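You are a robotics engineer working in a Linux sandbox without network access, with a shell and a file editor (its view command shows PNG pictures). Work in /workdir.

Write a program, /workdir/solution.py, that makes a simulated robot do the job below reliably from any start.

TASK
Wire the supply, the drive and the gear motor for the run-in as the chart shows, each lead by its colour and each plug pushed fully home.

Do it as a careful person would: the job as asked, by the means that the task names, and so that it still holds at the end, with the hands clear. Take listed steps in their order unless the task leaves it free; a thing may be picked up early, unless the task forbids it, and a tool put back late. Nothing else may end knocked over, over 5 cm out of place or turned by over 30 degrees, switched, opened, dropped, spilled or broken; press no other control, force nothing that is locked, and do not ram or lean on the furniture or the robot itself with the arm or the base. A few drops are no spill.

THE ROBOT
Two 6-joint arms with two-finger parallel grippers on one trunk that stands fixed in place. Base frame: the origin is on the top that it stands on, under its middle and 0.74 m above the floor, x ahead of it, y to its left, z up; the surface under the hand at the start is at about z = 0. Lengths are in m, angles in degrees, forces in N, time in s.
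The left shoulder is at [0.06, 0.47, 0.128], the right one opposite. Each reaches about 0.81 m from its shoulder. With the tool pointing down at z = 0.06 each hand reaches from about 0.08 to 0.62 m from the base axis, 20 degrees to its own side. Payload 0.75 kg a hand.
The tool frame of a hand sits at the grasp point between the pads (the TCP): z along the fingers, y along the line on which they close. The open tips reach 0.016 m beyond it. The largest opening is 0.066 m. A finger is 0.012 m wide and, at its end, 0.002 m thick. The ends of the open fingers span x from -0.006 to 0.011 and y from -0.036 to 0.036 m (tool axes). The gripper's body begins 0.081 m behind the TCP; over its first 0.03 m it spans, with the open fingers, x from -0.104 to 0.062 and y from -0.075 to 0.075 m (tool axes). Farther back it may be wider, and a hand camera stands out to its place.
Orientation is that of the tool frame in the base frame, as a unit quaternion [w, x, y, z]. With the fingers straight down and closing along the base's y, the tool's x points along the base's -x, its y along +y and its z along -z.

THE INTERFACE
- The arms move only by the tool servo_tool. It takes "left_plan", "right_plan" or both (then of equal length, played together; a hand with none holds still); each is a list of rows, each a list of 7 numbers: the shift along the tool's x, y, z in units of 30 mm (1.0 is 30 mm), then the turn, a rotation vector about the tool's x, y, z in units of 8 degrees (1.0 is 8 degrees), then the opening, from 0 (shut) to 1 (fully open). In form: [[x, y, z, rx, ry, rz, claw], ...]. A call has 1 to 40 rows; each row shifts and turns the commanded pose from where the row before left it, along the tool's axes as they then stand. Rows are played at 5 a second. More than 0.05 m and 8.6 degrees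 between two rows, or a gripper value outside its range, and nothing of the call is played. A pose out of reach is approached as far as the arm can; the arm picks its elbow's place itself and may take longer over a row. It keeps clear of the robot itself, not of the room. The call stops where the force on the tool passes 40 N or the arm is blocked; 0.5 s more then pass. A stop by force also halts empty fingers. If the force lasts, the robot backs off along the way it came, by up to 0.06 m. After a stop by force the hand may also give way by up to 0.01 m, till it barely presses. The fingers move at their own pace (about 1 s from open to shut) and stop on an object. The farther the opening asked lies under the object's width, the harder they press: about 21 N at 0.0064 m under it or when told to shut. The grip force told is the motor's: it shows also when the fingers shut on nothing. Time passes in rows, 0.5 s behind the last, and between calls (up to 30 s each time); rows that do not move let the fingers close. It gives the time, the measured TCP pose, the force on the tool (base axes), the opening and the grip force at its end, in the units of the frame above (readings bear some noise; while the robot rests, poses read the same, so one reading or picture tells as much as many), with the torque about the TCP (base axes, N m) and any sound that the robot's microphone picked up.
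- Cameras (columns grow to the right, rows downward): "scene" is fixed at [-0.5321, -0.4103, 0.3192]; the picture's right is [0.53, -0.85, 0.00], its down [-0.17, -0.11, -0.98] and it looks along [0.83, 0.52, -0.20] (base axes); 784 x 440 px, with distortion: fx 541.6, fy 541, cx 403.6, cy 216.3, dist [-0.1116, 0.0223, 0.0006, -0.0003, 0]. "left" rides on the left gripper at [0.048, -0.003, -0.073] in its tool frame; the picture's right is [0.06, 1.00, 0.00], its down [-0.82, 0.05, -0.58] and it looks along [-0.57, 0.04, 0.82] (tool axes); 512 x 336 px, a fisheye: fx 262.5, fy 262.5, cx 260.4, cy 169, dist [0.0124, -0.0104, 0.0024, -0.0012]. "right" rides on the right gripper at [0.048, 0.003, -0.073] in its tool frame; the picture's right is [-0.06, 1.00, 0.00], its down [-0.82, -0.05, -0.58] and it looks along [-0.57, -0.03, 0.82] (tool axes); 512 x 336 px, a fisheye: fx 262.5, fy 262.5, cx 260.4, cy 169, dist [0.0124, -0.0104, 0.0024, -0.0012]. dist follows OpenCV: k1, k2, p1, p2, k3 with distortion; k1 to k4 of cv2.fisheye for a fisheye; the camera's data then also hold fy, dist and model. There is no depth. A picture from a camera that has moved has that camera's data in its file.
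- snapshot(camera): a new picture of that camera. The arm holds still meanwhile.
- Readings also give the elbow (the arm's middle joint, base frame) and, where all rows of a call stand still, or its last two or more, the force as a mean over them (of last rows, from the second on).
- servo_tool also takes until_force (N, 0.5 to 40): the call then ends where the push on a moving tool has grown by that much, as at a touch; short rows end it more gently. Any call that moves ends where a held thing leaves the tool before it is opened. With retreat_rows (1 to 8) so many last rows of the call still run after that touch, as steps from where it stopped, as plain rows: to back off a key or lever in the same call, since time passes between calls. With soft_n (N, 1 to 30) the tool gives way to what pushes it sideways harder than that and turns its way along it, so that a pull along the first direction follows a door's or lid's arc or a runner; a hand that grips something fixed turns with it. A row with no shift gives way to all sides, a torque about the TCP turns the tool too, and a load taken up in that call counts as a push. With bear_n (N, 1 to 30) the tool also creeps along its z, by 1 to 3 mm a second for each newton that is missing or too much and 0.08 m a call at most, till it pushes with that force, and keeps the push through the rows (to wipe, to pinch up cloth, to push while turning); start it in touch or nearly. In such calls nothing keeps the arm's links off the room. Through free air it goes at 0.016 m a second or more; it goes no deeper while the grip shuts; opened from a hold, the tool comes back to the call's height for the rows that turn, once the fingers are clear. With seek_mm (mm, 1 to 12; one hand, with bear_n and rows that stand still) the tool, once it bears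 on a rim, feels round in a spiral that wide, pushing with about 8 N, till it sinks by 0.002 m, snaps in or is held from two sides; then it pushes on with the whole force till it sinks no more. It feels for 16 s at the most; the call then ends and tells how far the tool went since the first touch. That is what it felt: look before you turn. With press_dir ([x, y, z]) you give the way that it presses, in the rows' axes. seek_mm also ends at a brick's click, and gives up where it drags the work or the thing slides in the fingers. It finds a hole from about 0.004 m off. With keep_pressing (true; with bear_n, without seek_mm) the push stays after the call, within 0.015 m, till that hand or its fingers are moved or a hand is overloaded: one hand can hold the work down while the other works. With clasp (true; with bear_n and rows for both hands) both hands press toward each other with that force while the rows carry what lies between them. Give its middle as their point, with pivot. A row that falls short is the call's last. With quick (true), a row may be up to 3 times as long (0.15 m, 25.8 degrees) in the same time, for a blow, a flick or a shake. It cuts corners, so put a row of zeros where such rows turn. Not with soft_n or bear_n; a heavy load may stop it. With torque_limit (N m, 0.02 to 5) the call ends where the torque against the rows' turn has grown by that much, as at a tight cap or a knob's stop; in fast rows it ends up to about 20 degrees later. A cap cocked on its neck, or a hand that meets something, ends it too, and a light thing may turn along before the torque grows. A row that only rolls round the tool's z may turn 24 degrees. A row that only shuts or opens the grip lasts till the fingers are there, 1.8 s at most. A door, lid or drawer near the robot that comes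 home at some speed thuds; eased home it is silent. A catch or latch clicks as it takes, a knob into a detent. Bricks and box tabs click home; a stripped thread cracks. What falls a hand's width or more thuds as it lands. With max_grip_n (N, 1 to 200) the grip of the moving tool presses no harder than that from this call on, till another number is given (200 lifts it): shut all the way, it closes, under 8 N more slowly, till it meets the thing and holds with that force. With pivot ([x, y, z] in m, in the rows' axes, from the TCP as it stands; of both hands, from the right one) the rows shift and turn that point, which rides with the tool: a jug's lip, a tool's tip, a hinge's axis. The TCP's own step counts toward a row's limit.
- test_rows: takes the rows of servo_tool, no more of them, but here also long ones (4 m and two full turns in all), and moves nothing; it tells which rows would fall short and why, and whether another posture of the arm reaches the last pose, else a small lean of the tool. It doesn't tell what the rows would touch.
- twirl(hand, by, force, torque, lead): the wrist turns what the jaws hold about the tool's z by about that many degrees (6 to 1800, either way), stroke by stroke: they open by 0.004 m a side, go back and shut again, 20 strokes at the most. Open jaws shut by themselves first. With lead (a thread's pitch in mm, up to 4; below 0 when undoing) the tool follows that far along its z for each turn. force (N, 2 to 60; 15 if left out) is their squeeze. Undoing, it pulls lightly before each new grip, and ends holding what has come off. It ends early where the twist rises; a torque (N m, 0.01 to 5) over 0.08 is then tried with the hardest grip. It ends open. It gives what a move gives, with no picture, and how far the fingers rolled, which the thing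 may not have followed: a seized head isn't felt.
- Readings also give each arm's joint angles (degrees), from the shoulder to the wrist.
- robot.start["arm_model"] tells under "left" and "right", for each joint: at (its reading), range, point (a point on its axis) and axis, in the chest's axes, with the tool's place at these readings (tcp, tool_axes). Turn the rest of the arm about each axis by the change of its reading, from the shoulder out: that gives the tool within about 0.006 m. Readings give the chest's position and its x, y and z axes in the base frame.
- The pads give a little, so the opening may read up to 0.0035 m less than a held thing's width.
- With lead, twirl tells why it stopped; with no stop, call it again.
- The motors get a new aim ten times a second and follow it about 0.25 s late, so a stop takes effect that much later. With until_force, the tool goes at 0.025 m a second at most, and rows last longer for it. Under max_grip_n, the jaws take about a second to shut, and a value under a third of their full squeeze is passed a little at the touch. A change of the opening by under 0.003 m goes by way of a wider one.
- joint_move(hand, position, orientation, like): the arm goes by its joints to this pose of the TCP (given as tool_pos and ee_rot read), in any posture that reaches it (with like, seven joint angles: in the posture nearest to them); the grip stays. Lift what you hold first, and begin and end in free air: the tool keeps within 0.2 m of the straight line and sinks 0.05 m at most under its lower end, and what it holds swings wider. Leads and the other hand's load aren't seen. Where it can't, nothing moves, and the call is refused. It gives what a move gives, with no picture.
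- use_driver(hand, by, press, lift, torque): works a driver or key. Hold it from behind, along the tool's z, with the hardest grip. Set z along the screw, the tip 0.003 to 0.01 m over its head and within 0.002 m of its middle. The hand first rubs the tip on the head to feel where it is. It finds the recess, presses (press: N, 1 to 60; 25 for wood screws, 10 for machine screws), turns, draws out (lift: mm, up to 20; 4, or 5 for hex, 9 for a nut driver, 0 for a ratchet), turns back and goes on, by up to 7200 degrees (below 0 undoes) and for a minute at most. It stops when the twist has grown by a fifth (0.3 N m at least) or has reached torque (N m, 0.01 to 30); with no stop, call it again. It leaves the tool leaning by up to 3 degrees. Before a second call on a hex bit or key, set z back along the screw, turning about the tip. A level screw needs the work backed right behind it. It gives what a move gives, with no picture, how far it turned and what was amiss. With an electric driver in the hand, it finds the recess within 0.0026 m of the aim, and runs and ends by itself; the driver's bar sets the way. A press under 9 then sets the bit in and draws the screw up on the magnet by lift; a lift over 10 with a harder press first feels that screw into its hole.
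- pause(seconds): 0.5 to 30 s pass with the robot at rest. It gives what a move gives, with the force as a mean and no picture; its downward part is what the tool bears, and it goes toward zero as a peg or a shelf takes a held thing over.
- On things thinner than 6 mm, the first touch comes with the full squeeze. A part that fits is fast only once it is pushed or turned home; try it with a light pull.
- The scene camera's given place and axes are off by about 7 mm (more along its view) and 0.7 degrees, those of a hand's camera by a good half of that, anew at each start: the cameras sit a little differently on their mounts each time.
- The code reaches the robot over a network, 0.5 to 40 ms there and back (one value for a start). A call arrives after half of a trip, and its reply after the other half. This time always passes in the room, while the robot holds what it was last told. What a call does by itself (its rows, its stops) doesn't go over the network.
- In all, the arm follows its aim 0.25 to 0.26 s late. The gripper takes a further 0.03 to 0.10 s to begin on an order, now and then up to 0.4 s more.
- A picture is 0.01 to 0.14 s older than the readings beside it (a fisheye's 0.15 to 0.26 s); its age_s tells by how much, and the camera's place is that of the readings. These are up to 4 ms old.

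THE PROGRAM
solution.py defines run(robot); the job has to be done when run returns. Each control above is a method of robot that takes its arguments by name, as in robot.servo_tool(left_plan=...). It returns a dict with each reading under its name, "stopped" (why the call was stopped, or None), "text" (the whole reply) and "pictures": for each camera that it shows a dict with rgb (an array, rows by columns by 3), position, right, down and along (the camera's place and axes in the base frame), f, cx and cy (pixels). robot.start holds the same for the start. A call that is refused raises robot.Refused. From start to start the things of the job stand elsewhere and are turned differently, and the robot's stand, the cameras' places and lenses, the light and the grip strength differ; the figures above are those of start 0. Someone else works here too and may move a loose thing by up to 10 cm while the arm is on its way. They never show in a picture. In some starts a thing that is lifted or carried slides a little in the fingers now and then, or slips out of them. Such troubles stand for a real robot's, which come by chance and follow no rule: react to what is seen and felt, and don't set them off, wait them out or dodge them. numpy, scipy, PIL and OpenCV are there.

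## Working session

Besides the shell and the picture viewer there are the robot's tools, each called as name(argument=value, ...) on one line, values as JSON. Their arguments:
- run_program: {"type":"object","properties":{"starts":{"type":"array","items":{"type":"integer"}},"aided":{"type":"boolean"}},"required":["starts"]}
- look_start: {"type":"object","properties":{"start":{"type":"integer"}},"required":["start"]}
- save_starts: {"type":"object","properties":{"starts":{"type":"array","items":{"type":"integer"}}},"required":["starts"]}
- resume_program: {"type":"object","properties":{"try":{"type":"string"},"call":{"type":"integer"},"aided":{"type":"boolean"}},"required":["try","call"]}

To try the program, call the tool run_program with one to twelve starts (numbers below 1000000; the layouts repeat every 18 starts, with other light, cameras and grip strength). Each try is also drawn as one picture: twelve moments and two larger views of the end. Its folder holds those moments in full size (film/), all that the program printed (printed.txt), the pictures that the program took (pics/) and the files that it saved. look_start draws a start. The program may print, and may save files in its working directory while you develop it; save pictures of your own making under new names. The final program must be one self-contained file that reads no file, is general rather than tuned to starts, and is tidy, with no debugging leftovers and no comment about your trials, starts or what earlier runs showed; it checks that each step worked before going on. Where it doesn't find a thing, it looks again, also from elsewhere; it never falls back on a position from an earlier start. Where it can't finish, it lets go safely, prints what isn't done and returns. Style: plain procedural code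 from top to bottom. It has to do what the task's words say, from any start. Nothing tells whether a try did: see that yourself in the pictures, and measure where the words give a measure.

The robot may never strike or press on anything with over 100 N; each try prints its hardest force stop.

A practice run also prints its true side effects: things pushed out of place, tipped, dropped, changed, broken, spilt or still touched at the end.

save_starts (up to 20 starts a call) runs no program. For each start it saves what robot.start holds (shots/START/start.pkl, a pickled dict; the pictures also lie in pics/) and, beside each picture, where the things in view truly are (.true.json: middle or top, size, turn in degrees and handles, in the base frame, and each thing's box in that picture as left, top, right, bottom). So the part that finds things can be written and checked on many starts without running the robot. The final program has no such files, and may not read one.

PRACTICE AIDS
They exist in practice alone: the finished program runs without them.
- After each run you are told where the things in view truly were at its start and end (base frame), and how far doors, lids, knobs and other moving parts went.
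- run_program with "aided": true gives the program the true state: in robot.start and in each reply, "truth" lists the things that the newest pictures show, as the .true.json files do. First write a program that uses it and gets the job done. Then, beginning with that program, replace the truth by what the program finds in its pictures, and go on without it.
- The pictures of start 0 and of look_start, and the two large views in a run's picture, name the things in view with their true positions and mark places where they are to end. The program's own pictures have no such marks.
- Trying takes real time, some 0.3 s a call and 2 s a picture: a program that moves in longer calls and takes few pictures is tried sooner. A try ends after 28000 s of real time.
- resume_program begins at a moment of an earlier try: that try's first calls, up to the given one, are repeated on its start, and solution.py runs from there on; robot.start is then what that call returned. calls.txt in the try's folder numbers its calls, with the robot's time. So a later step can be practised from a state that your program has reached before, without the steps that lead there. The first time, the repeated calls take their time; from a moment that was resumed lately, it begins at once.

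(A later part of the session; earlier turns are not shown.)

```bash
cd /workdir; cat src/g_start.py src/h_find.py
```

```text
# ---------------------------------------------------------------- getting ready

def new_job(robot):
    job = {"robot": robot, "views": [], "plugged": [], "bench": None, "heard": "", "working": None, "failed": [], "steps": 0, "last roll": 0,
           "chart": dict(CHART), "map": {}, "lying": {}, "expected": {}, "setbacks": dict.fromkeys(COLOURS, 0)}
    for colour in COLOURS:
        forget(job, colour)
    for hand in HANDS:
        job[hand] = {"errors": np.zeros(18), "lag": np.zeros((2, 6)), "claw": 1.0, "fingers": None, "unsure": True, "load": []}
    take_reading(job, robot.start)
    for hand in HANDS:
        job[hand]["mount"] = compose(invert(forward(hand, job[hand]["q"])), given_camera(robot.start["pictures"][hand]))
    return job


def assume_bench(job, place):
    job["bench"] = job["rough bench"] = place
    for hand in HANDS:
        job[hand]["footing"] = footing(hand, place, job[hand]["errors"])


def own_side(job, hand):
    """1 where the arm stands at the left end of the row of sockets, -1 at the right end."""
    return np.sign(apply(invert(bench_pose(job["bench"])), shoulder(hand))[1])


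def learn_arm(job, hand):
    """Look at the sockets from several sides, to learn how the arm and its camera truly stand."""
    side, views = own_side(job, hand), []
    for x, y, z, heading, pitch in CALIBRATION_POSES:
        known = sum(len(view["discs"]) for view in views) >= 6
        margin = 0.02 if known else 0.045
        goal = nearest_posture(job, hand, (x, side * y, z), side * heading, pitch, FULL_OPENING, margin)
        if goal is None or not go(job, hand, goal, FULL_OPENING, margin):
            continue
        view = look(job, hand)
        view.update(discs=disc_edges(view, camera_of(job, view), 16 if known else 45), survey=z > 0.12)
        views.append(view)
        job["views"].append(view)
        if len(views) > 2:
            job[hand]["fingers"] = finger_edges(job, views)
        calibrate(job)
    for view in views:
        view["open"] = finger_distance(job, view)
        view["discs"] = disc_edges(view, camera_of(job, view), 6)
    calibrate(job)
    return sum(len(view["discs"]) for view in views) >= 8


def first_pictures(job):
    """The scene camera's picture at the start, then new ones as the hands tour high above the bench."""
    yield job["robot"].start["pictures"]["scene"]
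    for x, y, heading, pitch, cameras in TOUR:
        for hand in HANDS:
            take_over(job, hand)
            goal = inverse(hand, (np.array([x, SIDE[hand] * y, TOUR_HEIGHT]), tool_axes(SIDE[hand] * heading, pitch)))
            raised = raised_posture(hand, job[hand]["q"], TOUR_HEIGHT)
            follow(job, hand, joint_path(job[hand]["q"], raised) + joint_path(raised, goal), FULL_OPENING, rest=2)
        for camera in cameras:
            yield job["robot"].snapshot(camera=camera)["pictures"][camera]


def get_ready(job):
    """Find the sockets, read the chart, learn both arms and find the leads; False if the sockets are not found."""
    for picture in first_pictures(job):
        place = find_bench(picture) if job["bench"] is None else job["bench"]
        if place is not None:
            assume_bench(job, place)
            source = supply_socket(place, picture)
            note("bench", place, "chart", source)
            if source is not None:
                job["chart"]["red"] = source, "+"
                break
    if job["bench"] is None:
        return False
    learnt = []
    for hand in HANDS:
        work_with(job, hand)
        learnt.append(learn_arm(job, hand))
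    note("learnt", learnt, [sum(len(view["discs"]) for view in job["views"] if view["hand"] == hand) for hand in HANDS])
    for view in job["views"]:
        if view["survey"]:
            notice(job, view)
    return any(learnt)


CHART = {"red": ("24 V", "+"), "black": ("0 V", "-"), "orange": ("MOTOR", "motor POWER"), "green": ("ENCODER", "motor ENCODER")}
TOUR = ((0.36, 0.47, 0, 0, ("scene",)), (0.08, 0.17, -10, 20, ("scene", *HANDS)), (0.54, 0.35, -150, -25, HANDS))
TOUR_HEIGHT = 0.35
CALIBRATION_POSES = ((-0.1, 0.17, 0.19, 0, 0), (-0.1, 0.03, 0.15, 0, 8), (-0.09, 0.12, 0.1, -50, 5), (-0.06, 0.04, 0.075, 0, 15),
                     (-0.1, 0.12, 0.1, 50, 5), (-0.075, 0.24, 0.08, 0, 22), (-0.14, 0.25, 0.2, 0, -15), (-0.12, 0.08, 0.2, 0, -20))


# ---------------------------------------------------------------- finding the leads

def on_map(layer, points):
    return sample(layer, (points[..., 1::-1] - MAP_GRID[0, 0, 1::-1]) / MAP_CELL)


def in_sight(job, view, camera, points):
    """Which points near the bench the view shows from above, with nothing in the way."""
    seen = apply(invert(camera), points)
    pixels, sight = project(view, seen), camera[0] - points
    shown = inside(view, pixels, 2) & (unit(seen)[..., 2] > 0.3) & (unit(sight)[..., 2] > 0.5)
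    shown[shown] = sample(view["open"], pixels[shown]) > 2
    for rise in (0.0, 0.018, 0.036, 0.046, 0.07, 0.095, 0.14):
        between = points[shown] + sight[shown] * np.minimum(rise / sight[shown][:, 2:], 1)
        shown[shown] = np.minimum(device_distance(job, between), robot_distance(apply(bench_pose(job["bench"]), between))) > 0.002
    return shown


def overhead(view, camera, shown, height):
    """The view as from straight above at this height: how much each shown cell of the map has each lead's colour."""
    colours = np.zeros(MAP_GRID.shape)
    colours[shown] = sample(view["image"], project(view, apply(invert(camera), MAP_GRID[shown] + [0, 0, height])))
    layers = {colour: lead_likeness(colours, colour) * shown for colour in COLOURS}
    value = colours.max(axis=-1)
    dark_line = ramp(value / (ndimage.grey_closing(value, 6) + 1), 0.8, 0.64) * ndimage.minimum_filter(shown, 5)
    coloured = ndimage.maximum_filter(np.max([layers[colour] for colour in COLOURS if colour != "black"], axis=0), 4)
    layers["black"] = np.maximum(layers["black"], dark_line) * (1 - ramp(coloured, 0.1, 0.5))
    return layers


def lying(place, heading, height):
    return np.r_[place[:2], height], rot_z(heading)


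def heading_of(pose):
    return np.degrees(np.arctan2(pose[1][1, 0], pose[1][0, 0]))


def middle_of(plug):
    return apply(plug, [-BODY_LENGTH / 2, 0, 0])


def roll_of(pose):
    return np.degrees(np.arctan2(pose[1][2, 1], pose[1][2, 2]))


def on_edge(plug, roll):
    """A plug at the same place on the bench, rolled by this angle."""
    height = LYING_HEIGHT * abs(rot_x(roll)[1, 1:]).sum()
    return np.r_[plug[0][:2], height], rot_z(heading_of(plug)) @ rot_x(roll)


def on_its_side(plug):
    return abs(roll_of(plug)) > 30


def shows_roll(view, camera, plug):
    """Whether a view is from near and above a plug, so that it tells a broad face from a narrow one."""
    sight = apply(invert(on_edge(plug, 0)), camera[0])
    return (np.linalg.norm(sight) < 0.19 and abs(sight[1]) < 0.45 * sight[2]
            and inside(view, project(view, apply(invert(camera), plug[0])), 25))


def shell_match(view, camera, plug):
    """How well the bare metal ahead of the green plug agrees with an oblong shell at this pose."""
    corners = list(itertools.product((0, PIN_LENGTH["green"]), *[(half, -half) for half in BOX_SHELL]))
    pixels = np.round(8 * project(view, apply(compose(invert(camera), plug), corners))).astype(np.int32)
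    mask = cv2.fillPoly(np.zeros(view["open"].shape, np.uint8), [cv2.convexHull(pixels)], 1, shift=3)
    warmth = view["image"][..., 0] / (view["image"][..., 2] + 1)
    bare = 1 - ndimage.maximum_filter(np.maximum(likeness(view["image"], "green"), ramp(warmth, 1.2, 1.4)), 3)
    around = warmth[(cv2.dilate(mask, np.ones((25, 25))) > 0) & (bare > 0.9)]
    return np.sum((ramp(warmth - np.median(around), 0.04, 0.14) - 0.5) * bare * mask) if len(around) else 0.0


def fit_lying(view, camera, colour, plug):
    """The pose of a plug on the bench and how well it fits.  The square green one may lie on an edge or on its side."""
    flat, share = fit_plug(view, colour, camera, on_edge(plug, 0), [0.005, 0.005, 0.0003, 0.1, 0.5, 8], (8, 4, 3))
    fits = [(on_edge(flat, 0), share)]
    if colour != "green" or np.linalg.norm(camera[0] - plug[0]) > 0.19:
        return fits[0]
    for roll in (0, -25, 25, 45):
        start = moved(on_edge(flat, roll), (camera[0] - flat[0]) * [1, 1, 0] * 0.00006 * abs(roll) / camera[0][2])
        pose, share = fit_plug(view, colour, camera, start, [0.004, 0.004, 0.001, 10, 5, 8], (8, 5, 3, 3))
        roll = wrap(4 * roll_of(pose)) / 4
        fits.append((on_edge(pose, roll * (abs(roll) > 12)), share - 0.05))
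    pose, share = max(fits, key=lambda fit: fit[1])
    other = rolled(pose, -np.copysign(90, roll_of(pose)))
    if shows_roll(view, camera, pose) and shell_match(view, camera, other) > max(40, 0.92 * shell_match(view, camera, pose)):
        return other, share
    return pose, share


def plugs_in(view, camera, colour, layers):
    """The plugs of a colour in a view, as thick patches with a cable leaving them, each with how well it fits.

    That cable may be hidden under another lead.
    """
    cover = ndimage.maximum_filter(np.max([layers[other] for other in COLOURS if other != colour], axis=0), 4)
    layer = np.maximum(layers[colour], 0.52 * ramp(cover, 0.1, 0.5))
    mask = cv2.morphologyEx((layers[colour] > 0.5).astype(np.uint8), cv2.MORPH_CLOSE, np.ones((3, 3)))
    thickness = ndimage.gaussian_filter(cv2.distanceTransform(mask, cv2.DIST_L2, 5), 1.0) * MAP_CELL
    thickness[ndimage.maximum_filter(thickness, 21) > 0.016] = 0
    headings, plugs = np.arange(0, 360, 5), []
    ways = np.array([rot_z(heading)[:, 0] for heading in headings])
    for _ in range(5):
        peak, thick = MAP_GRID.reshape(-1, 3)[thickness.argmax()], thickness.max()
        if thick < 0.0052:
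            break
        middle = MAP_GRID[(np.linalg.norm(MAP_GRID - peak, axis=-1) < 0.022) & (thickness > 0.65 * thick)].mean(axis=0)
        thickness[np.minimum(*np.linalg.norm([MAP_GRID - middle, MAP_GRID - peak], axis=-1)) < 0.02] = 0
        tails = on_map(layer, middle - ways[:, None] * np.linspace(0.02, 0.034, 8)[:, None]).mean(axis=1)
        tails = ndimage.gaussian_filter1d(tails, 1.0, mode="wrap")
        best = np.flatnonzero((tails == ndimage.maximum_filter1d(tails, 9, mode="wrap")) & (tails > max(0.25, 0.6 * tails.max())))
        starts = [lying(middle + ways[k] * BODY_LENGTH / 2, headings[k], LYING_HEIGHT) for k in best[np.argsort(-tails[best])][:3]]
        starts += [moved(plug, -0.008 * plug[1][:, 0]) for plug in starts if on_map(cover, apply(plug, TAIL_POINTS[:2])).mean() > 0.5]
        fits = [fit_lying(view, camera, colour, plug) for plug in starts]
        plugs += [(plug, share * ramp(on_map(layer, apply(plug, TAIL_POINTS)).mean(), 0.2, 0.6)) for plug, share in fits]
    return distinct([(plug, share) for plug, share in plugs if share > 0.5])


def distinct(plugs):
    """Of the plugs that share a place, the one that fits best; the best come first."""
    kept = []
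    for plug, share in sorted(plugs, key=lambda fit: -fit[1]):
        if all(np.linalg.norm(middle_of(plug) - middle_of(other)) > 0.035 for other, _ in kept):
            kept.append((plug, share))
    return kept


def notice(job, view):
    """Bring the map of the cables and the list of the lying plugs up to date with a view.

    A wired lead hangs in the air, at no certain height, so it is drawn wide.
    """
    camera = camera_of(job, view)
    shown = in_sight(job, view, camera, MAP_GRID + [0, 0, ARC_HEIGHT])
    layers = overhead(view, camera, shown, ARC_HEIGHT)
    for colour in wired(job):
        arc = layers[colour] * (abs(beyond_arc(job, colour, MAP_GRID)) < 0.06)
        job["map"][colour][shown] = ndimage.maximum_filter(ramp(arc, 0.4, 0.8), 7)[shown]
    shown = in_sight(job, view, camera, MAP_GRID + [0, 0, LYING_HEIGHT])
    cables, layers = (overhead(view, camera, shown, height) for height in (CABLE_RADIUS, LYING_HEIGHT))
    for colour in (colour for colour in COLOURS if open_sockets(job, colour)):
        job["map"][colour][shown] = cables[colour][shown]
        still = [(plug, share * (1 - 0.3 * on_map(1.0 * shown, apply(plug, BODY_POINTS)).min())) for plug, share in job["lying"][colour]
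                 if on_map(shown * (1 - layers[colour]), apply(plug, BODY_POINTS)).mean() < 0.5]
        found = [(plug if shows_roll(view, camera, plug) else as_before(job, colour, plug), share)
                 for plug, share in plugs_in(view, camera, colour, layers)]
        job["lying"][colour] = distinct(found + still)


def as_before(job, colour, plug):
    """A plug with the roll that it had when last seen at this place."""
    known = [other for other, _ in job["lying"][colour] if np.linalg.norm((middle_of(other) - middle_of(plug))[:2]) < 0.008]
    return on_edge(plug, roll_of(known[0])) if known else plug


def open_sockets(job, colour):
    return [name for name in job["chart"][colour] if name not in job["plugged"]]


def filled_sockets(job, colour):
    return [name for name in job["chart"][colour] if name in job["plugged"]]


def forget(job, colour):
    job["map"][colour], job["lying"][colour] = np.zeros(MAP_GRID.shape[:2]), []


def cable_spots(job, colour):
    """Poses on straight, bare stretches of a cable, each with how clear it lies."""
    layers = job["map"]
    crowd = np.max([layers[each] for each in COLOURS], axis=0)
    offsets = np.stack(np.meshgrid(*[np.arange(-7, 8) * MAP_CELL] * 2, indexing="ij"), axis=-1)
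    scores = []
    for heading in range(0, 180, 10):
        along, across = np.moveaxis(abs(offsets @ rot_z(heading)[:2, :2]), -1, 0)
        line = ramp(along, 0.012, 0.01) * ramp(across, 0.002, 0.0)
        flanks = ramp(along, 0.009, 0.007) * ramp(abs(across - 0.009), 0.003, 0.002)
        scores.append(cv2.filter2D(layers[colour], -1, line / line.sum()) - 1.5 * cv2.filter2D(crowd, -1, flanks / flanks.sum()))
    score, headings, spots = np.max(scores, axis=0), 10 * np.argmax(scores, axis=0), []
    score[MAP_GRID[..., 0] < -0.32] = 0
    for plug in free_plugs(job, colour):
        score[np.linalg.norm(MAP_GRID - middle_of(plug), axis=-1) < 0.034] = 0
    while score.max() > 0.35:
        cell = np.unravel_index(np.argmax(score), score.shape)
        spots.append((lying(MAP_GRID[cell], headings[cell], CABLE_RADIUS), score[cell]))
        score[max(cell[0] - 4, 0):cell[0] + 5, max(cell[1] - 4, 0):cell[1] + 5] = 0
    return spots


def free_plugs(job, colour):
    return [plug for plug, _ in job["lying"][colour][:len(open_sockets(job, colour))]]


def socket_for(job, colour, plug):
    """The left end of a lead goes to its left socket, so that the cable makes no loop."""
    names = sorted(open_sockets(job, colour), key=lambda name: SOCKETS[name][1])
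    others = [middle_of(other) for other in free_plugs(job, colour) if other is not plug]
    outward = middle_of(plug) - others[0] if others else plug[1][:, 0]
    return names[-1 if outward[1] > 0 else 0]


def inner_first(job, colour):
    """Whether a plug that waited before this lead's inner socket would lie out of reach."""
    return remoteness(job, socket_place(min(job["chart"][colour], key=lambda name: abs(SOCKETS[name][1]))) - [0.11, 0, 0]) > 2


def next_socket(job, colour):
    return sorted(open_sockets(job, colour), key=lambda name: abs(SOCKETS[name][1]))[0 if inner_first(job, colour) else -1]


def next_plugs(job, colour):
    """The plugs of a lead that may go in now: that for the next socket, or both if it keeps failing."""
    return [plug for plug in free_plugs(job, colour)
            if socket_for(job, colour, plug) == next_socket(job, colour) or job["setbacks"][colour] >= PATIENCE]


def survey(job, colour):
    """Look down on the bench from one place after another, the likeliest first, until a lead's free plugs are found."""
    near = expected_place(job, colour)
    places = [(rank + abs(middle - near[0]) / 0.06 + abs(own_side(job, hand) * y - near[1]) / 0.1 + 0.5 * (hand != job["working"]),
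               hand, x, y, z, heading, pitch) for hand in HANDS for rank, middle, x, y, z, heading, pitch in SURVEY_POSES]
    for tried, (_, hand, x, y, z, heading, pitch) in enumerate(sorted(places)[:5 + 3 * job["setbacks"][colour]]):
        if len(free_plugs(job, colour)) == len(open_sockets(job, colour)) or (tried > 1 and next_plugs(job, colour)):
            return
        work_with(job, hand)
        side = own_side(job, hand)
        goal = nearest_posture(job, hand, (x, side * y, z), side * heading, pitch, FULL_OPENING, 0.02)
        if goal is not None and go(job, hand, goal, FULL_OPENING):
            notice(job, look(job, hand))
            note("survey", hand, x, y, pitch, [(middle_of(plug)[:2].round(3).tolist(), round(heading_of(plug)), round(roll_of(plug)), round(float(share), 2)) for plug, share in job["lying"][colour]])


def expected_place(job, colour):
    return job["expected"].get(colour, before_socket(next_socket(job, colour)))


def hidden_plug(job, colour):
    """Where a plug that was not made out most likely lies: where its lead is thickest, near the place expected."""
    score = ndimage.gaussian_filter(job["map"][colour], 2.5) - np.linalg.norm(MAP_GRID - expected_place(job, colour), axis=-1)
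    known = [middle_of(plug) for plug in free_plugs(job, colour)]
    for place in known + [socket_place(name) * [1, 1, 0] for name in job["plugged"]]:
        score[np.linalg.norm(MAP_GRID - place, axis=-1) < 0.05] = -np.inf
    place = MAP_GRID.reshape(-1, 3)[score.argmax()]
    way = min((place - spot[0] for spot, _ in cable_spots(job, colour)), key=lambda way: abs(np.linalg.norm(way) - 0.05), default=place)
    return lying(place + unit(way) * BODY_LENGTH / 2, np.degrees(np.arctan2(way[1], way[0])), LYING_HEIGHT)


def crowding(job, colour, points):
    """How much of these places the other leads cover."""
    return np.max([on_map(job["map"][other], points) for other in COLOURS if other != colour], axis=0).mean()


def before_socket(name):
    return socket_place(name) - [0.06, 0, 0]


def beyond_arc(job, colour, place):
    """How far a place lies outside the half ellipse in which a lead hangs once both its plugs are in; inside, below 0."""
    ends, place = [SOCKETS[name][1] for name in job["chart"][colour]], np.asarray(place)
    radius, half = CABLE_LENGTH / np.pi, abs(ends[0] - ends[1]) / 2
    out = np.minimum(place[..., 0] + BODY_LENGTH + RELIEF_LENGTH, 0) / np.sqrt(2 * radius ** 2 - half ** 2)
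    return (np.hypot(out, (place[..., 1] - np.mean(ends)) / half) - 1) * radius


def curl_cost(colour, names, plug):
    """A cost for slack between the sockets and the square plug: a slack cable curls, and turns that plug on its side."""
    back = [-BODY_LENGTH - RELIEF_LENGTH, 0, 0]
    slack = [CABLE_LENGTH - np.linalg.norm(apply(plug, back) - socket_place(name) - back) for name in names]
    return max(max(slack, default=0.0) - 0.045, 0.0) / 0.012 if colour == "green" else 0.0


def wired(job):
    return [colour for colour in COLOURS if not open_sockets(job, colour)]


def under_arcs(job, colours, place):
    """How much (0 to 1) the arc of one of these leads hangs in the way of fingers at a place."""
    return max([ramp(abs(beyond_arc(job, colour, place)), 0.04, 0.018) for colour in colours], default=0.0)


def under_cables(job, colour, place):
    """The same for the arcs of all wired leads and for the cable that stands out from another lead's first plug."""
    first = [name for other in COLOURS if other not in [colour] + wired(job) for name in filled_sockets(job, other)]
    return max([under_arcs(job, wired(job), place)]
               + [ramp(abs(place[1] - SOCKETS[name][1]), 0.035, 0.018) * ramp(place[0], -0.15, -0.12) for name in first])


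def across_arcs(job, place, goal):
    """Whether the arc of a wired lead hangs between two places."""
    return any(beyond_arc(job, colour, place) * beyond_arc(job, colour, goal) < 0 for colour in wired(job))


CABLE_LENGTH = 0.31
PATIENCE = 5
ARC_HEIGHT = 0.03
MAP_CELL = 0.002
MAP_GRID = np.stack(np.meshgrid(np.arange(-0.34, 0.008, MAP_CELL), np.arange(-0.5, 0.5, MAP_CELL), 0.0, indexing="ij"), axis=-1)[:, :, 0]
TAIL_POINTS = np.linspace([-0.033, 0, 0], [-0.044, 0, 0], 5)
BODY_POINTS = np.linspace([-0.005, -0.004, 0], [-0.025, 0.004, 0], 5)
SURVEY_POSES = ((0, -0.09, -0.11, 0.21, 0.19, 0, 0), (0, -0.09, -0.11, 0.06, 0.19, 0, 0), (0, -0.18, -0.14, 0.25, 0.2, 0, -20),
                (0, -0.18, -0.13, 0.1, 0.2, 0, -20), (1.5, -0.1, -0.05, 0.2, 0.16, 0, -20), (1.5, -0.1, -0.05, 0.06, 0.16, 0, -20),
                (1.5, -0.06, -0.08, 0.33, 0.17, 0, 0), (3, -0.12, -0.12, 0.1, 0.14, -50, 0), (3, -0.12, -0.12, 0.2, 0.14, 40, 0),
                (3, -0.26, -0.2, 0.2, 0.2, 0, -25))
```

```bash
cd /workdir; cat src/i_pick.py
```

```text
# ---------------------------------------------------------------- choosing a grip

def on_bench(pose, cable):
    """The pose, raised or lowered so that the fingertips stand just above the bench as they hold."""
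    width, gap = (2 * CABLE_RADIUS, -0.0005) if cable else (0.018, 0.001)
    lowest = min(apply(pose, FINGERTIPS + [0, side * width / 2, 0])[:, 2].min() for side in (1, -1))
    up = [0, 0, 1] - pose[1][:, 1] * pose[1][2, 1]
    return moved(pose, up / up[2] * (gap - lowest))


def grip_pose(grip):
    """The tool's pose with its pads on both sides of the grip's spot, or a little behind it."""
    axes = grip["spot"][1] @ rot_z(grip["swing"]) @ rot_x(grip["roll"]) @ tool_axes(0, grip["pitch"])
    return on_bench((apply(grip["spot"], [-grip["back"], 0, 0]) - axes @ PAD, axes), grip["cable"])


def backed_off(pose, distance):
    return moved(pose, -distance * pose[1][:, 2])


def held_pose(pose, grip, opening=None):
    """Where in the tool's frame a lying plug comes to sit as the fingers shut on it at this pose.

    The square plug may stay caught by its edges, as the opening then tells.
    """
    plug, across = grip["plug"], pose[1][:, 1] * np.sign(np.cos(np.radians(grip["swing"])))
    flat = unit(across * [1, 1, 0])
    middle = middle_of(plug) - flat * (across @ (middle_of(plug) - pose[0])) / (across @ flat)
    along = np.cross(flat, [0, 0, 1])
    held = middle + along * BODY_LENGTH / 2, np.c_[along, across, np.cross(along, across)]
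    if grip["colour"] == "green":
        askew = roll_of(plug) - roll_of(held)
        held = rolled(held, askew if opening is None else np.copysign(np.interp(opening, *EDGE_GRIPS), askew))
    return compose(invert(pose), held)


def stretch(job, hand, place):
    """A cost for working far from the shoulder, where the arm is soft."""
    return max(0, np.linalg.norm(place - apply(job[hand]["footing"], shoulder(hand))) - 0.45) / 0.1


def remoteness(job, place):
    """A cost for a place on the bench that an upright hand can hardly reach."""
    return 5 * max(0, min(stretch(job, hand, place) for hand in HANDS) - 0.7)


def crowd_cost(job, colour, spot, swing, width):
    """A cost for other leads between the fingers or under them."""
    frame = spot[0], rot_z(heading_of(spot) + swing)
    crowd = [crowding(job, colour, apply(frame, [[x, side * (width + y), 0] for x in (-0.009, -0.002, 0.005) for y in reach]))
             for reach in ((-width, 0.002, 0.005), (0.007, 0.01)) for side in (1, -1)]
    return 8 * max(crowd[:2]) + max(crowd)


def grips_on(job, colour, plug, spot, cable, swings, pitches, rolls):
    """Ways to take hold of a spot, each with a cost for being askew, crowded or tried in vain before."""
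    width = 0.002 if cable else plug[0][2]
    for swing in swings:
        crowd, askew = crowd_cost(job, colour, spot, swing, width), abs(wrap(2 * swing)) / 2
        opening = 2 * width + (0.009 if crowd > 0.15 else 0.016) + 0.0003 * askew
        for hand, pitch, roll in itertools.product(HANDS, pitches, rolls):
            grip = {"hand": hand, "colour": colour, "plug": plug, "spot": spot, "cable": cable, "width": width, "opening": opening,
                    "swing": swing, "pitch": pitch, "roll": roll, "back": 0.0, "socket": None, "crowd": crowd}
            place, axes = grip_pose(grip)
            again = sum(0.7 + 2.0 * (np.trace(axes.T @ failed[1]) > 2.95) for failed in job["failed"]
                        if np.linalg.norm(failed[0] - place) < 0.012)
            grip["cost"] = (crowd + 5 * under_cables(job, colour, spot[0]) + again + stretch(job, hand, place)
                            + askew / 15 + abs(pitch - pitches[0]) / 20 + (roll / 15) ** 2
                            + (colour == "green") * (2.0 if cable else abs(roll) / 15))
            yield grip


def within_reach(job, grip, pose, margin=0.004):
    """Joint angles for gripping at this pose if the hand can come in along its fingers, else None."""
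    q = feasible(job, grip["hand"], pose, grip["opening"], margin)
    above = None if q is None else feasible(job, grip["hand"], backed_off(pose, APPROACH), grip["opening"], 2 * margin)
    return q if above is not None and abs(above - q).max() < 60 else None


def serves_socket(job, grip):
    """Whether the hand can take the plug with this grip and bring it home, even if it tilts a little in the fingers."""
    pose = grip_pose(grip)
    q = within_reach(job, grip, pose)
    if q is None:
        return False
    grip = dict(grip, wound=wound_heading(job, grip["hand"], q))
    return all(entry_for(job, grip, tilted(held_pose(pose, grip, opening), tilt), margin)
               for tilt, opening, margin in ((0.0, None, 0.003), (-2.5, 0.0, 0.001), (2.5, 0.0, 0.001)))


def body_spot(plug):
    """The middle of a plug's body, with axes square to the faces that stand most upright."""
    return middle_of(plug), rot_z(heading_of(plug)) @ rot_x(wrap(4 * roll_of(plug)) / 4)


def body_grips(job, colour, plug, swings, pitches, rolls):
    return list(grips_on(job, colour, plug, body_spot(plug), False, swings, pitches, rolls))


def rear_hold(pitch):
    """How far behind its middle an upright hand holds a plug, to stay clear of the face."""
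    return 0.011 * ramp(abs(pitch), 14, 2)


def pushing_grips(job, colour, plug, name, swings, rolls):
    """Grips for taking a plug to this socket.  With the hand turned round, its camera barely sees the socket."""
    facing = body_grips(job, colour, plug, swings, (19, 25, 30, 14, 9, 5, 1), rolls)
    turned = body_grips(job, colour, plug, np.add(swings, 180), (-27, -21), rolls)
    return [dict(grip, socket=name, back=rear_hold(grip["pitch"]), cost=grip["cost"] + rear_hold(grip["pitch"]) / 0.02 + extra)
            for grips, extra in ((facing, 0.0), (turned, 2.2)) for grip in grips]


def is_caught(job, colour, plug):
    """Whether the last plug of a lead lies in another's arc, which its cable would hook on the way to the socket."""
    names = open_sockets(job, colour)
    return len(names) == 1 and any(beyond_arc(job, other, middle_of(plug)) < 0 < beyond_arc(job, other, before_socket(names[0]))
                                   for other in wired(job))


def plugging_grip(job, colour):
    """The best grip that takes a plug of this lead straight to its socket, or None."""
    grips, dearest = [], 4.5 + 1.5 * max(0, job["setbacks"][colour] - PATIENCE)
    for plug in (plug for plug in next_plugs(job, colour) if not on_its_side(plug) and not towing_plugs(job, colour)):
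        name = socket_for(job, colour, plug)
        for grip in pushing_grips(job, colour, plug, name, (0, 8, -8, 16, -16, 27, -27), (0, 5, -5, 11, -11, 18, -18)):
            cost = grip["cost"] + stretch(job, grip["hand"], socket_place(name)) + 5 * is_caught(job, colour, plug)
            if cost < dearest:
                grips.append(dict(grip, cost=cost))
    return next((grip for grip in sorted(grips, key=lambda grip: grip["cost"]) if serves_socket(job, grip)), None)


def shifting_grip(job, colour):
    """The best grip, on a plug or on the cable near it, for laying that plug in a better place; or None."""
    grips, spots, seen = [], cable_spots(job, colour), plugs_to_take(job, colour)
    swings, rolls = (0, 180, 20, -20, 160, -160, 38, -38, 142, -142), (0, 10, -10, 20, -20, 28, -28)
    for plug in seen or [hidden_plug(job, colour)]:
        goal = before_socket(socket_for(job, colour, plug))
        found = body_grips(job, colour, plug, swings, (10, -5, 25, 38), rolls[:5]) if seen else []
        for spot, score in spots:
            apart = np.linalg.norm(spot[0] - apply(plug, [-BODY_LENGTH - RELIEF_LENGTH, 0, 0]))
            if 0.008 < apart < 0.14:
                found += [dict(grip, cost=grip["cost"] + 2 - score + apart / 0.03)
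                          for grip in grips_on(job, colour, plug, spot, True, swings, (0, 15, 30), rolls)]
        caught, places = is_caught(job, colour, plug), resting_places(job, colour, plug)
        grips += [(dict(grip, cost=grip["cost"] + 8 * (caught and across_arcs(job, grip["spot"][0], goal))), places) for grip in found if places]
    grips.sort(key=lambda pair: pair[0]["cost"])
    reachable, best = (pair for pair in grips if within_reach(job, pair[0], grip_pose(pair[0])) is not None), (np.inf, None)
    for grip, places in itertools.islice(reachable, 25):
        if grip["cost"] + places[0][0] < best[0] - 0.5:
            cost = grip["cost"] + resting_pose(job, grip, places)[0]
            best = (cost, grip) if cost < best[0] else best
    return best[1]


def waiting_cost(job, colour, name, plug):
    """How poor a place it is for a plug to lie in until it is taken to this socket."""
    middle = middle_of(plug)
    by_robot = ramp(robot_distance(apply(bench_pose(job["bench"]), middle)), 0.075, 0.04)
    return (abs(middle[0] + 0.11) / 0.05 + abs(middle[1] - SOCKETS[name][1]) / 0.12 + 3 * by_robot + remoteness(job, middle)
            + 12 * crowding(job, colour, apply(plug, ROOM_POINTS)) + 5 * under_cables(job, colour, middle))


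def in_leash(names, plug, spot=(-0.06, 0, 0)):
    """Whether a plug can lie here, its cable passing a spot behind it, without pulling at its other end in these sockets."""
    return all(np.linalg.norm(apply(plug, spot) - before_socket(name)) < 0.3 - np.linalg.norm(spot) for name in names)


def towed_plug(job, colour, plug):
    """The lead's other plug, if that one is to go in next but lies far from the lead's arm; moving this one draws it near."""
    hand = min(HANDS, key=lambda hand: sum(stretch(job, hand, socket_place(name)) for name in job["chart"][colour]))
    return next((other for other in next_plugs(job, colour) if job["setbacks"][colour] < PATIENCE
                 and stretch(job, hand, other[0]) > max(1.2, stretch(job, hand, plug[0]) + 0.5)), None)


def towing_plugs(job, colour):
    return [plug for plug in free_plugs(job, colour) if towed_plug(job, colour, plug)]


def plugs_to_take(job, colour):
    return towing_plugs(job, colour) or next_plugs(job, colour)


def overshoot(start, goal):
    """How far beyond and above its place a towing plug is led before it is laid down."""
    return 0.06 * unit((goal[0] - start[0]) * [1, 1, 0]) + [0, 0, 0.07]


def trailing_pose(towed, plug, target):
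    return dragged(middle_of(towed), apply(plug, BEHIND), apply(target, BEHIND) + overshoot(plug, target))


def can_be_plugged(job, colour, name, plug):
    return any(serves_socket(job, grip) for grip in pushing_grips(job, colour, plug, name, (0,), (0,)))


def resting_places(job, colour, plug):
    """Poses in the open to which a plug could be moved, the best first.

    Each comes with its cost and with a test of whether the lead can then be plugged in.
    """
    towed, anchors = towed_plug(job, colour, plug), filled_sockets(job, colour)
    name, others, places = socket_for(job, colour, towed or plug), [other for other in COLOURS if other != colour], []
    grid = (np.arange(-0.03, -0.16, -0.03), np.arange(-0.54, 0.55, 0.03)) if towed else (np.arange(-0.08, -0.17, -0.02), np.arange(-0.3, 0.31, 0.03))
    for x, y, heading in itertools.product(*grid, range(-90, 91, 30)):
        target = lying(np.array([x, y]) + rot_z(heading)[:2, 0] * BODY_LENGTH / 2, heading, LYING_HEIGHT)
        way, turned = np.linalg.norm(middle_of(target) - middle_of(plug)), abs(wrap(heading - heading_of(plug)))
        if way > 0.025 and in_leash(anchors, target) and not (towed and turned > 35):
            waiting = trailing_pose(towed, plug, target) if towed else target
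            cost = (waiting_cost(job, colour, name, waiting) + curl_cost(colour, anchors, target) + way / (0.5 if towed else 0.1)
                    + turned / 50 + abs(heading) / 150 + 3 * under_arcs(job, others, middle_of(waiting)))
            places.append((cost, target, functools.cache(lambda waiting=waiting: towed or can_be_plugged(job, colour, name, waiting))))
    return sorted(places, key=lambda place: place[0])


def resting_pose(job, grip, places):
    """The cost and the tool's pose for laying the gripped end in the best of these places that the hand can get to."""
    hand, pose = grip["hand"], grip_pose(grip)
    wound = wound_heading(job, hand, joints_for(job, hand, pose))
    plug = lying(grip["plug"][0], heading_of(grip["plug"]) + wrap(2 * grip["swing"]) / 2, LYING_HEIGHT)
    anchors, spot = filled_sockets(job, grip["colour"]) * grip["cable"], apply(invert(plug), grip["spot"][0])
    places = [(cost + 6 * across_arcs(job, pose[0], middle_of(target)), target, serves)
              for cost, target, serves in places if in_leash(anchors, target, spot)]
    for cost, target, serves in sorted(places, key=lambda place: place[0])[:80]:
        rest = on_bench(compose(compose(target, invert(plug)), pose), grip["cable"])
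        q = within_reach(job, grip, rest)
        if q is not None and abs(wound_heading(job, hand, q) - wound) < 150 and serves():
            return cost, rest
    return np.inf, pose


# ---------------------------------------------------------------- picking up and laying down

def find_again(job, grip, view):
    """The grip, set right by a close view; None if the lead is no longer there."""
    notice(job, view)
    if grip["cable"]:
        spots = [(None, spot) for spot, _ in cable_spots(job, grip["colour"])]
    else:
        spots = [(plug, body_spot(plug)) for plug, _ in job["lying"][grip["colour"]] if not (grip["socket"] and on_its_side(plug))]
    for plug, spot in sorted(spots, key=lambda pair: np.linalg.norm(pair[1][0] - grip["spot"][0])):
        turned = wrap(heading_of(spot) - heading_of(grip["spot"]))
        turned = wrap(2 * turned) / 2 if grip["cable"] else turned
        if np.linalg.norm(spot[0] - grip["spot"][0]) < 0.012 and max(abs(turned), abs(roll_of(spot) - roll_of(grip["spot"]))) < 15:
            return dict(grip, plug=plug or grip["plug"], spot=(spot[0], rot_z(turned) @ grip["spot"][1]))
    return None


def take_hold(job, grip):
    """Come down on the spot and shut the fingers; gives the grip as taken, or None where nothing is rightly held."""
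    hand, colour = grip["hand"], grip["colour"]
    work_with(job, hand)
    job["failed"].append(grip_pose(grip))
    if not go(job, hand, joints_for(job, hand, backed_off(grip_pose(grip), APPROACH)), 0.044, 0.01):
        note("no way to the grip")
        return None
    grip = find_again(job, grip, look(job, hand))
    if grip is None or within_reach(job, grip, grip_pose(grip), -0.001) is None:
        note("not there" if grip is None else "no longer in reach", [(middle_of(plug)[:2].round(3).tolist(), round(heading_of(plug)), round(roll_of(plug)), round(float(share), 2)) for plug, share in job["lying"][colour]])
        return None
    if crowd_cost(job, colour, grip["spot"], grip["swing"], grip["width"]) > grip["crowd"] + 3:
        note("crowded", crowd_cost(job, colour, grip["spot"], grip["swing"], grip["width"]), grip["crowd"])
        return None
    if not slide(job, hand, backed_off(grip_pose(grip), 0.024), grip["opening"] + 0.004):
        return None
    if not grip["cable"]:
        view = look(job, hand)
        plug, share = fit_lying(view, camera_of(job, view), colour, grip["plug"])
        note("close fit", round(share, 2), ((plug[0] - grip["plug"][0]) * 1000).round(1), round(heading_of(plug) - heading_of(grip["plug"]), 1))
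        if share > 0.7 and on_its_side(plug) and grip["socket"]:
            job["lying"][colour] = distinct([(plug, 1.1)] + job["lying"][colour])
            return None
        if share > 0.4:
            plug = on_edge(plug, roll_of(grip["plug"]))
            grip = dict(grip, plug=plug, spot=body_spot(plug))
    if slide(job, hand, backed_off(grip_pose(grip), 0.006), grip["opening"]) and shut_on(job, grip):
        return dict(grip, wound=wound_heading(job, hand, job[hand]["q"]))
    let_go(job, hand, grip["opening"])
    return None


def shut_on(job, grip):
    """Shut the fingers at the bench, or ever higher for a cable that hangs in the air; True if they hold.

    The lower finger of a rolled hand stands lower while open, so such a hand comes fully down only as it shuts.
    """
    hand, pose = grip["hand"], grip_pose(grip)
    dip = grip["cable"] * (grip["opening"] / 2 - grip["width"]) * abs(pose[1][2, 1])
    for rise in (0.0, 0.014, 0.028, 0.042) if grip["cable"] else (0.0,):
        if not slide(job, hand, moved(pose, [0, 0, rise or dip]), 0.016 if rise else None, rest=3 if rise else 1, learn=0.0):
            break
        if rise or dip < 0.0005:
            send(job, hand, [], 0.0, rest=5)
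        else:
            slide(job, hand, pose, 0.0, rest=5, learn=0.0)
        note("shut", rise, job[hand]["opening"], ((tool(job, hand)[0] - pose[0]) * 1000).round(1))
        if job[hand]["opening"] > 0.0008:
            return holds(job, grip)
    return False


def holds(job, grip):
    squarely = grip["socket"] and not (grip["colour"] == "green" and abs(grip["roll"]) > 5)
    low, high = (0.0008, 0.008) if grip["cable"] else (0.012, 0.0164 if squarely else 0.022)
    return low < job[grip["hand"]]["opening"] < high


def let_go(job, hand, opening):
    """Ease off, open the fingers and draw them away."""
    if job[hand]["unsure"]:
        take_over(job, hand, 0.0)
    follow(job, hand, [job[hand]["q"]], learn=0.0)
    send(job, hand, [], opening, rest=4)
    draw_back(job, hand)


def draw_back(job, hand):
    place, axes = tool(job, hand)
    for way in (-axes[:, 2], np.array([0, 0, 1.0]), unit([-1, 0, 2])):
        pose = place + way * max(0.045, (CARRY_HEIGHT - place[2]) / way[2]), axes
        if feasible(job, hand, pose, job[hand]["opening"], 0.002) is not None:
            return slide(job, hand, pose)
    return False


def lay_down(job, grip):
    hand, colour, towed = grip["hand"], grip["colour"], towed_plug(job, grip["colour"], grip["plug"])
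    pose = resting_pose(job, grip, resting_places(job, colour, grip["plug"]))[1]
    note("lay down at", pose[0], tool_angles(pose[1]), "towing" if towed else "")
    if towed:
        job["expected"][colour] = middle_of(trailing_pose(towed, grip["plug"], (pose[0], grip["plug"][1])))
        beyond = feasible(job, hand, moved(pose, overshoot(grip["plug"], pose)), 0.02, 0.008)
        if beyond is not None:
            go(job, hand, beyond, margin=0.008)
    above = joints_for(job, hand, backed_off(pose, APPROACH))
    if above is not None and go(job, hand, above, margin=0.008):
        slide(job, hand, moved(pose, [0, 0, 0.001]), learn=0.0)
    let_go(job, hand, grip["opening"] + 0.004)


# ---------------------------------------------------------------- rolling the square plug off its side

def neck_pose(plug, swing, roll):
    """The tool's pose with its pads on both sides of a lying plug's strain relief, rolled about it."""
    axes = rot_z(heading_of(plug)) @ rot_x(roll) @ tool_axes(swing)
    return apply(on_edge(plug, 0), NECK) - axes @ NECK_PAD, axes


def clear_of(pose):
    return moved(backed_off(pose, 0.016), [0, 0, 0.03])


def clear_posture(job, hand, pose):
    """Joint angles for a grip on the neck if the hand can come and go there, else None."""
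    for each in (backed_off(pose, 0.016), clear_of(pose)):
        if feasible(job, hand, each, NECK_OPENING, 0.002) is None:
            return None
    return feasible(job, hand, pose, NECK_OPENING, 0.001)


def rolling_move(job, colour, plug, hands):
    """The best (hand, swing, angle, pose to take, pose to let go) for rolling a plug flat by its neck, or None.

    The plug stays flat only if its cable ends up drawn out, unbent and untwisted, so both ways round are tried in turn.
    """
    name, anchors, neck, options = socket_for(job, colour, plug), filled_sockets(job, colour), (apply(plug, NECK), plug[1]), []
    if crowd_cost(job, colour, neck, 0, 0.004) > 3 or under_cables(job, colour, neck[0]) > 0.5:
        return None
    needed = 84 if abs(roll_of(plug)) > 60 else 48
    takes = [(hand, swing, first) for hand, swing, first in itertools.product(hands, (0, 180), range(-44, 45, 11))
             if clear_posture(job, hand, neck_pose(plug, swing, first)) is not None]
    for ahead, aside in itertools.product(np.arange(0, 0.161, 0.02), np.arange(-0.06, 0.061, 0.015)):
        target = lying(apply(on_edge(plug, 0), [ahead, aside, 0]), heading_of(plug) + np.degrees(aside / 0.22), LYING_HEIGHT)
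        if ahead > 0 and not (anchors and in_leash(anchors, target)):
            continue
        cost = waiting_cost(job, colour, name, target) + curl_cost(colour, anchors, target) + np.hypot(ahead, aside) / 0.08
        for (hand, swing, first), last in itertools.product(takes, range(-44, 45, 11)):
            if 44 <= abs(last - first) <= needed + 7 and (last - first) * job["last roll"] <= 0:
                options.append((cost + (needed - abs(last - first)) / 15 + (last > first) + stretch(job, hand, neck[0]) + swing / 360,
                                hand, swing, first, last, target))
    for _, hand, swing, first, last, target in sorted(options, key=lambda option: option[0]):
        take, rest = neck_pose(plug, swing, first), neck_pose(target, swing, last)
        q = clear_posture(job, hand, rest)
        if q is not None and abs(q - joints_for(job, hand, take)).max() < 150:
            return hand, swing, last - first, take, rest
    return None


def look_down_on(job, hand, place, heading):
    goal = nearest_posture(job, hand, np.r_[place[:2], 0.075], heading, 10, 0.044, 0.01)
    if goal is not None and go(job, hand, goal, 0.044, 0.01):
        notice(job, look(job, hand))


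def roll_flat(job, colour):
    """If the plug to be taken next lies on its side and can be rolled where it is, do that and give True."""
    plug = next(iter(next_plugs(job, colour)), None)
    if plug is None or not on_its_side(plug) or is_caught(job, colour, plug):
        return False
    move = rolling_move(job, colour, plug, HANDS)
    if move is None:
        return False
    hand, heading = move[0], heading_of(plug) + move[1]
    work_with(job, hand)
    look_down_on(job, hand, middle_of(plug), heading)
    plug = next(iter(next_plugs(job, colour)), None)
    move = plug and on_its_side(plug) and rolling_move(job, colour, plug, [hand])
    if move and go(job, hand, joints_for(job, hand, clear_of(move[3])), NECK_OPENING, 0.006):
        job["last roll"], take, rest = move[2:]
        note("ROLL", hand, middle_of(plug)[:2].round(3), round(heading_of(plug)), round(roll_of(plug)), tool_angles(take[1]).round(), rest[0].round(3), tool_angles(rest[1]).round())
        if all(slide(job, hand, backed_off(take, back), learn=0.6 * (back > 0)) for back in (0.016, 0.006, 0.0)):
            send(job, hand, [], 0.0, rest=5)
        note("neck", job[hand]["opening"], job[hand]["force"])
        if 0.003 < job[hand]["opening"] < 0.01 and slide(job, hand, moved(take, [0, 0, 0.02])):
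            if go(job, hand, joints_for(job, hand, moved(rest, [0, 0, 0.02])), margin=0.004):
                slide(job, hand, moved(rest, [0, 0, -0.001]), learn=0.0)
        pose = tool(job, hand)
        send(job, hand, [], NECK_OPENING, rest=4)
        slide(job, hand, backed_off(pose, 0.016), learn=0.0)
        slide(job, hand, clear_of(pose))
        job["failed"] = []
        job["lying"][colour] = [fit for fit in job["lying"][colour] if fit[0] is not plug]
        job["expected"][colour] = rest[0]
        look_down_on(job, hand, rest[0] + 0.02 * plug[1][:, 0], heading)
        note("now", [(middle_of(plug)[:2].round(3).tolist(), round(heading_of(plug)), round(roll_of(plug)), round(float(share), 2)) for plug, share in job["lying"][colour]])
    return True


NECK = np.array([-BODY_LENGTH - 0.008, 0.0, 0.0])
NECK_PAD = np.array([0.003, 0.0, 0.0115])
NECK_OPENING = 0.016
FINGERTIPS = np.array([[-0.002, 0.0, 0.0152], [0.0085, 0.0, 0.0162]])
PAD = np.array([0.003, 0.0, 0.0105])
EDGE_GRIPS = ((0.0153, 0.0162, 0.0173, 0.0191, 0.0203, 0.0208), (0, 5, 10, 20, 30, 40))
APPROACH = 0.06
CARRY_HEIGHT = 0.085
ROOM_POINTS = np.array([[x, y, 0] for x in np.arange(-0.04, 0.011, 0.005) for y in np.arange(-0.018, 0.019, 0.004)])
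```

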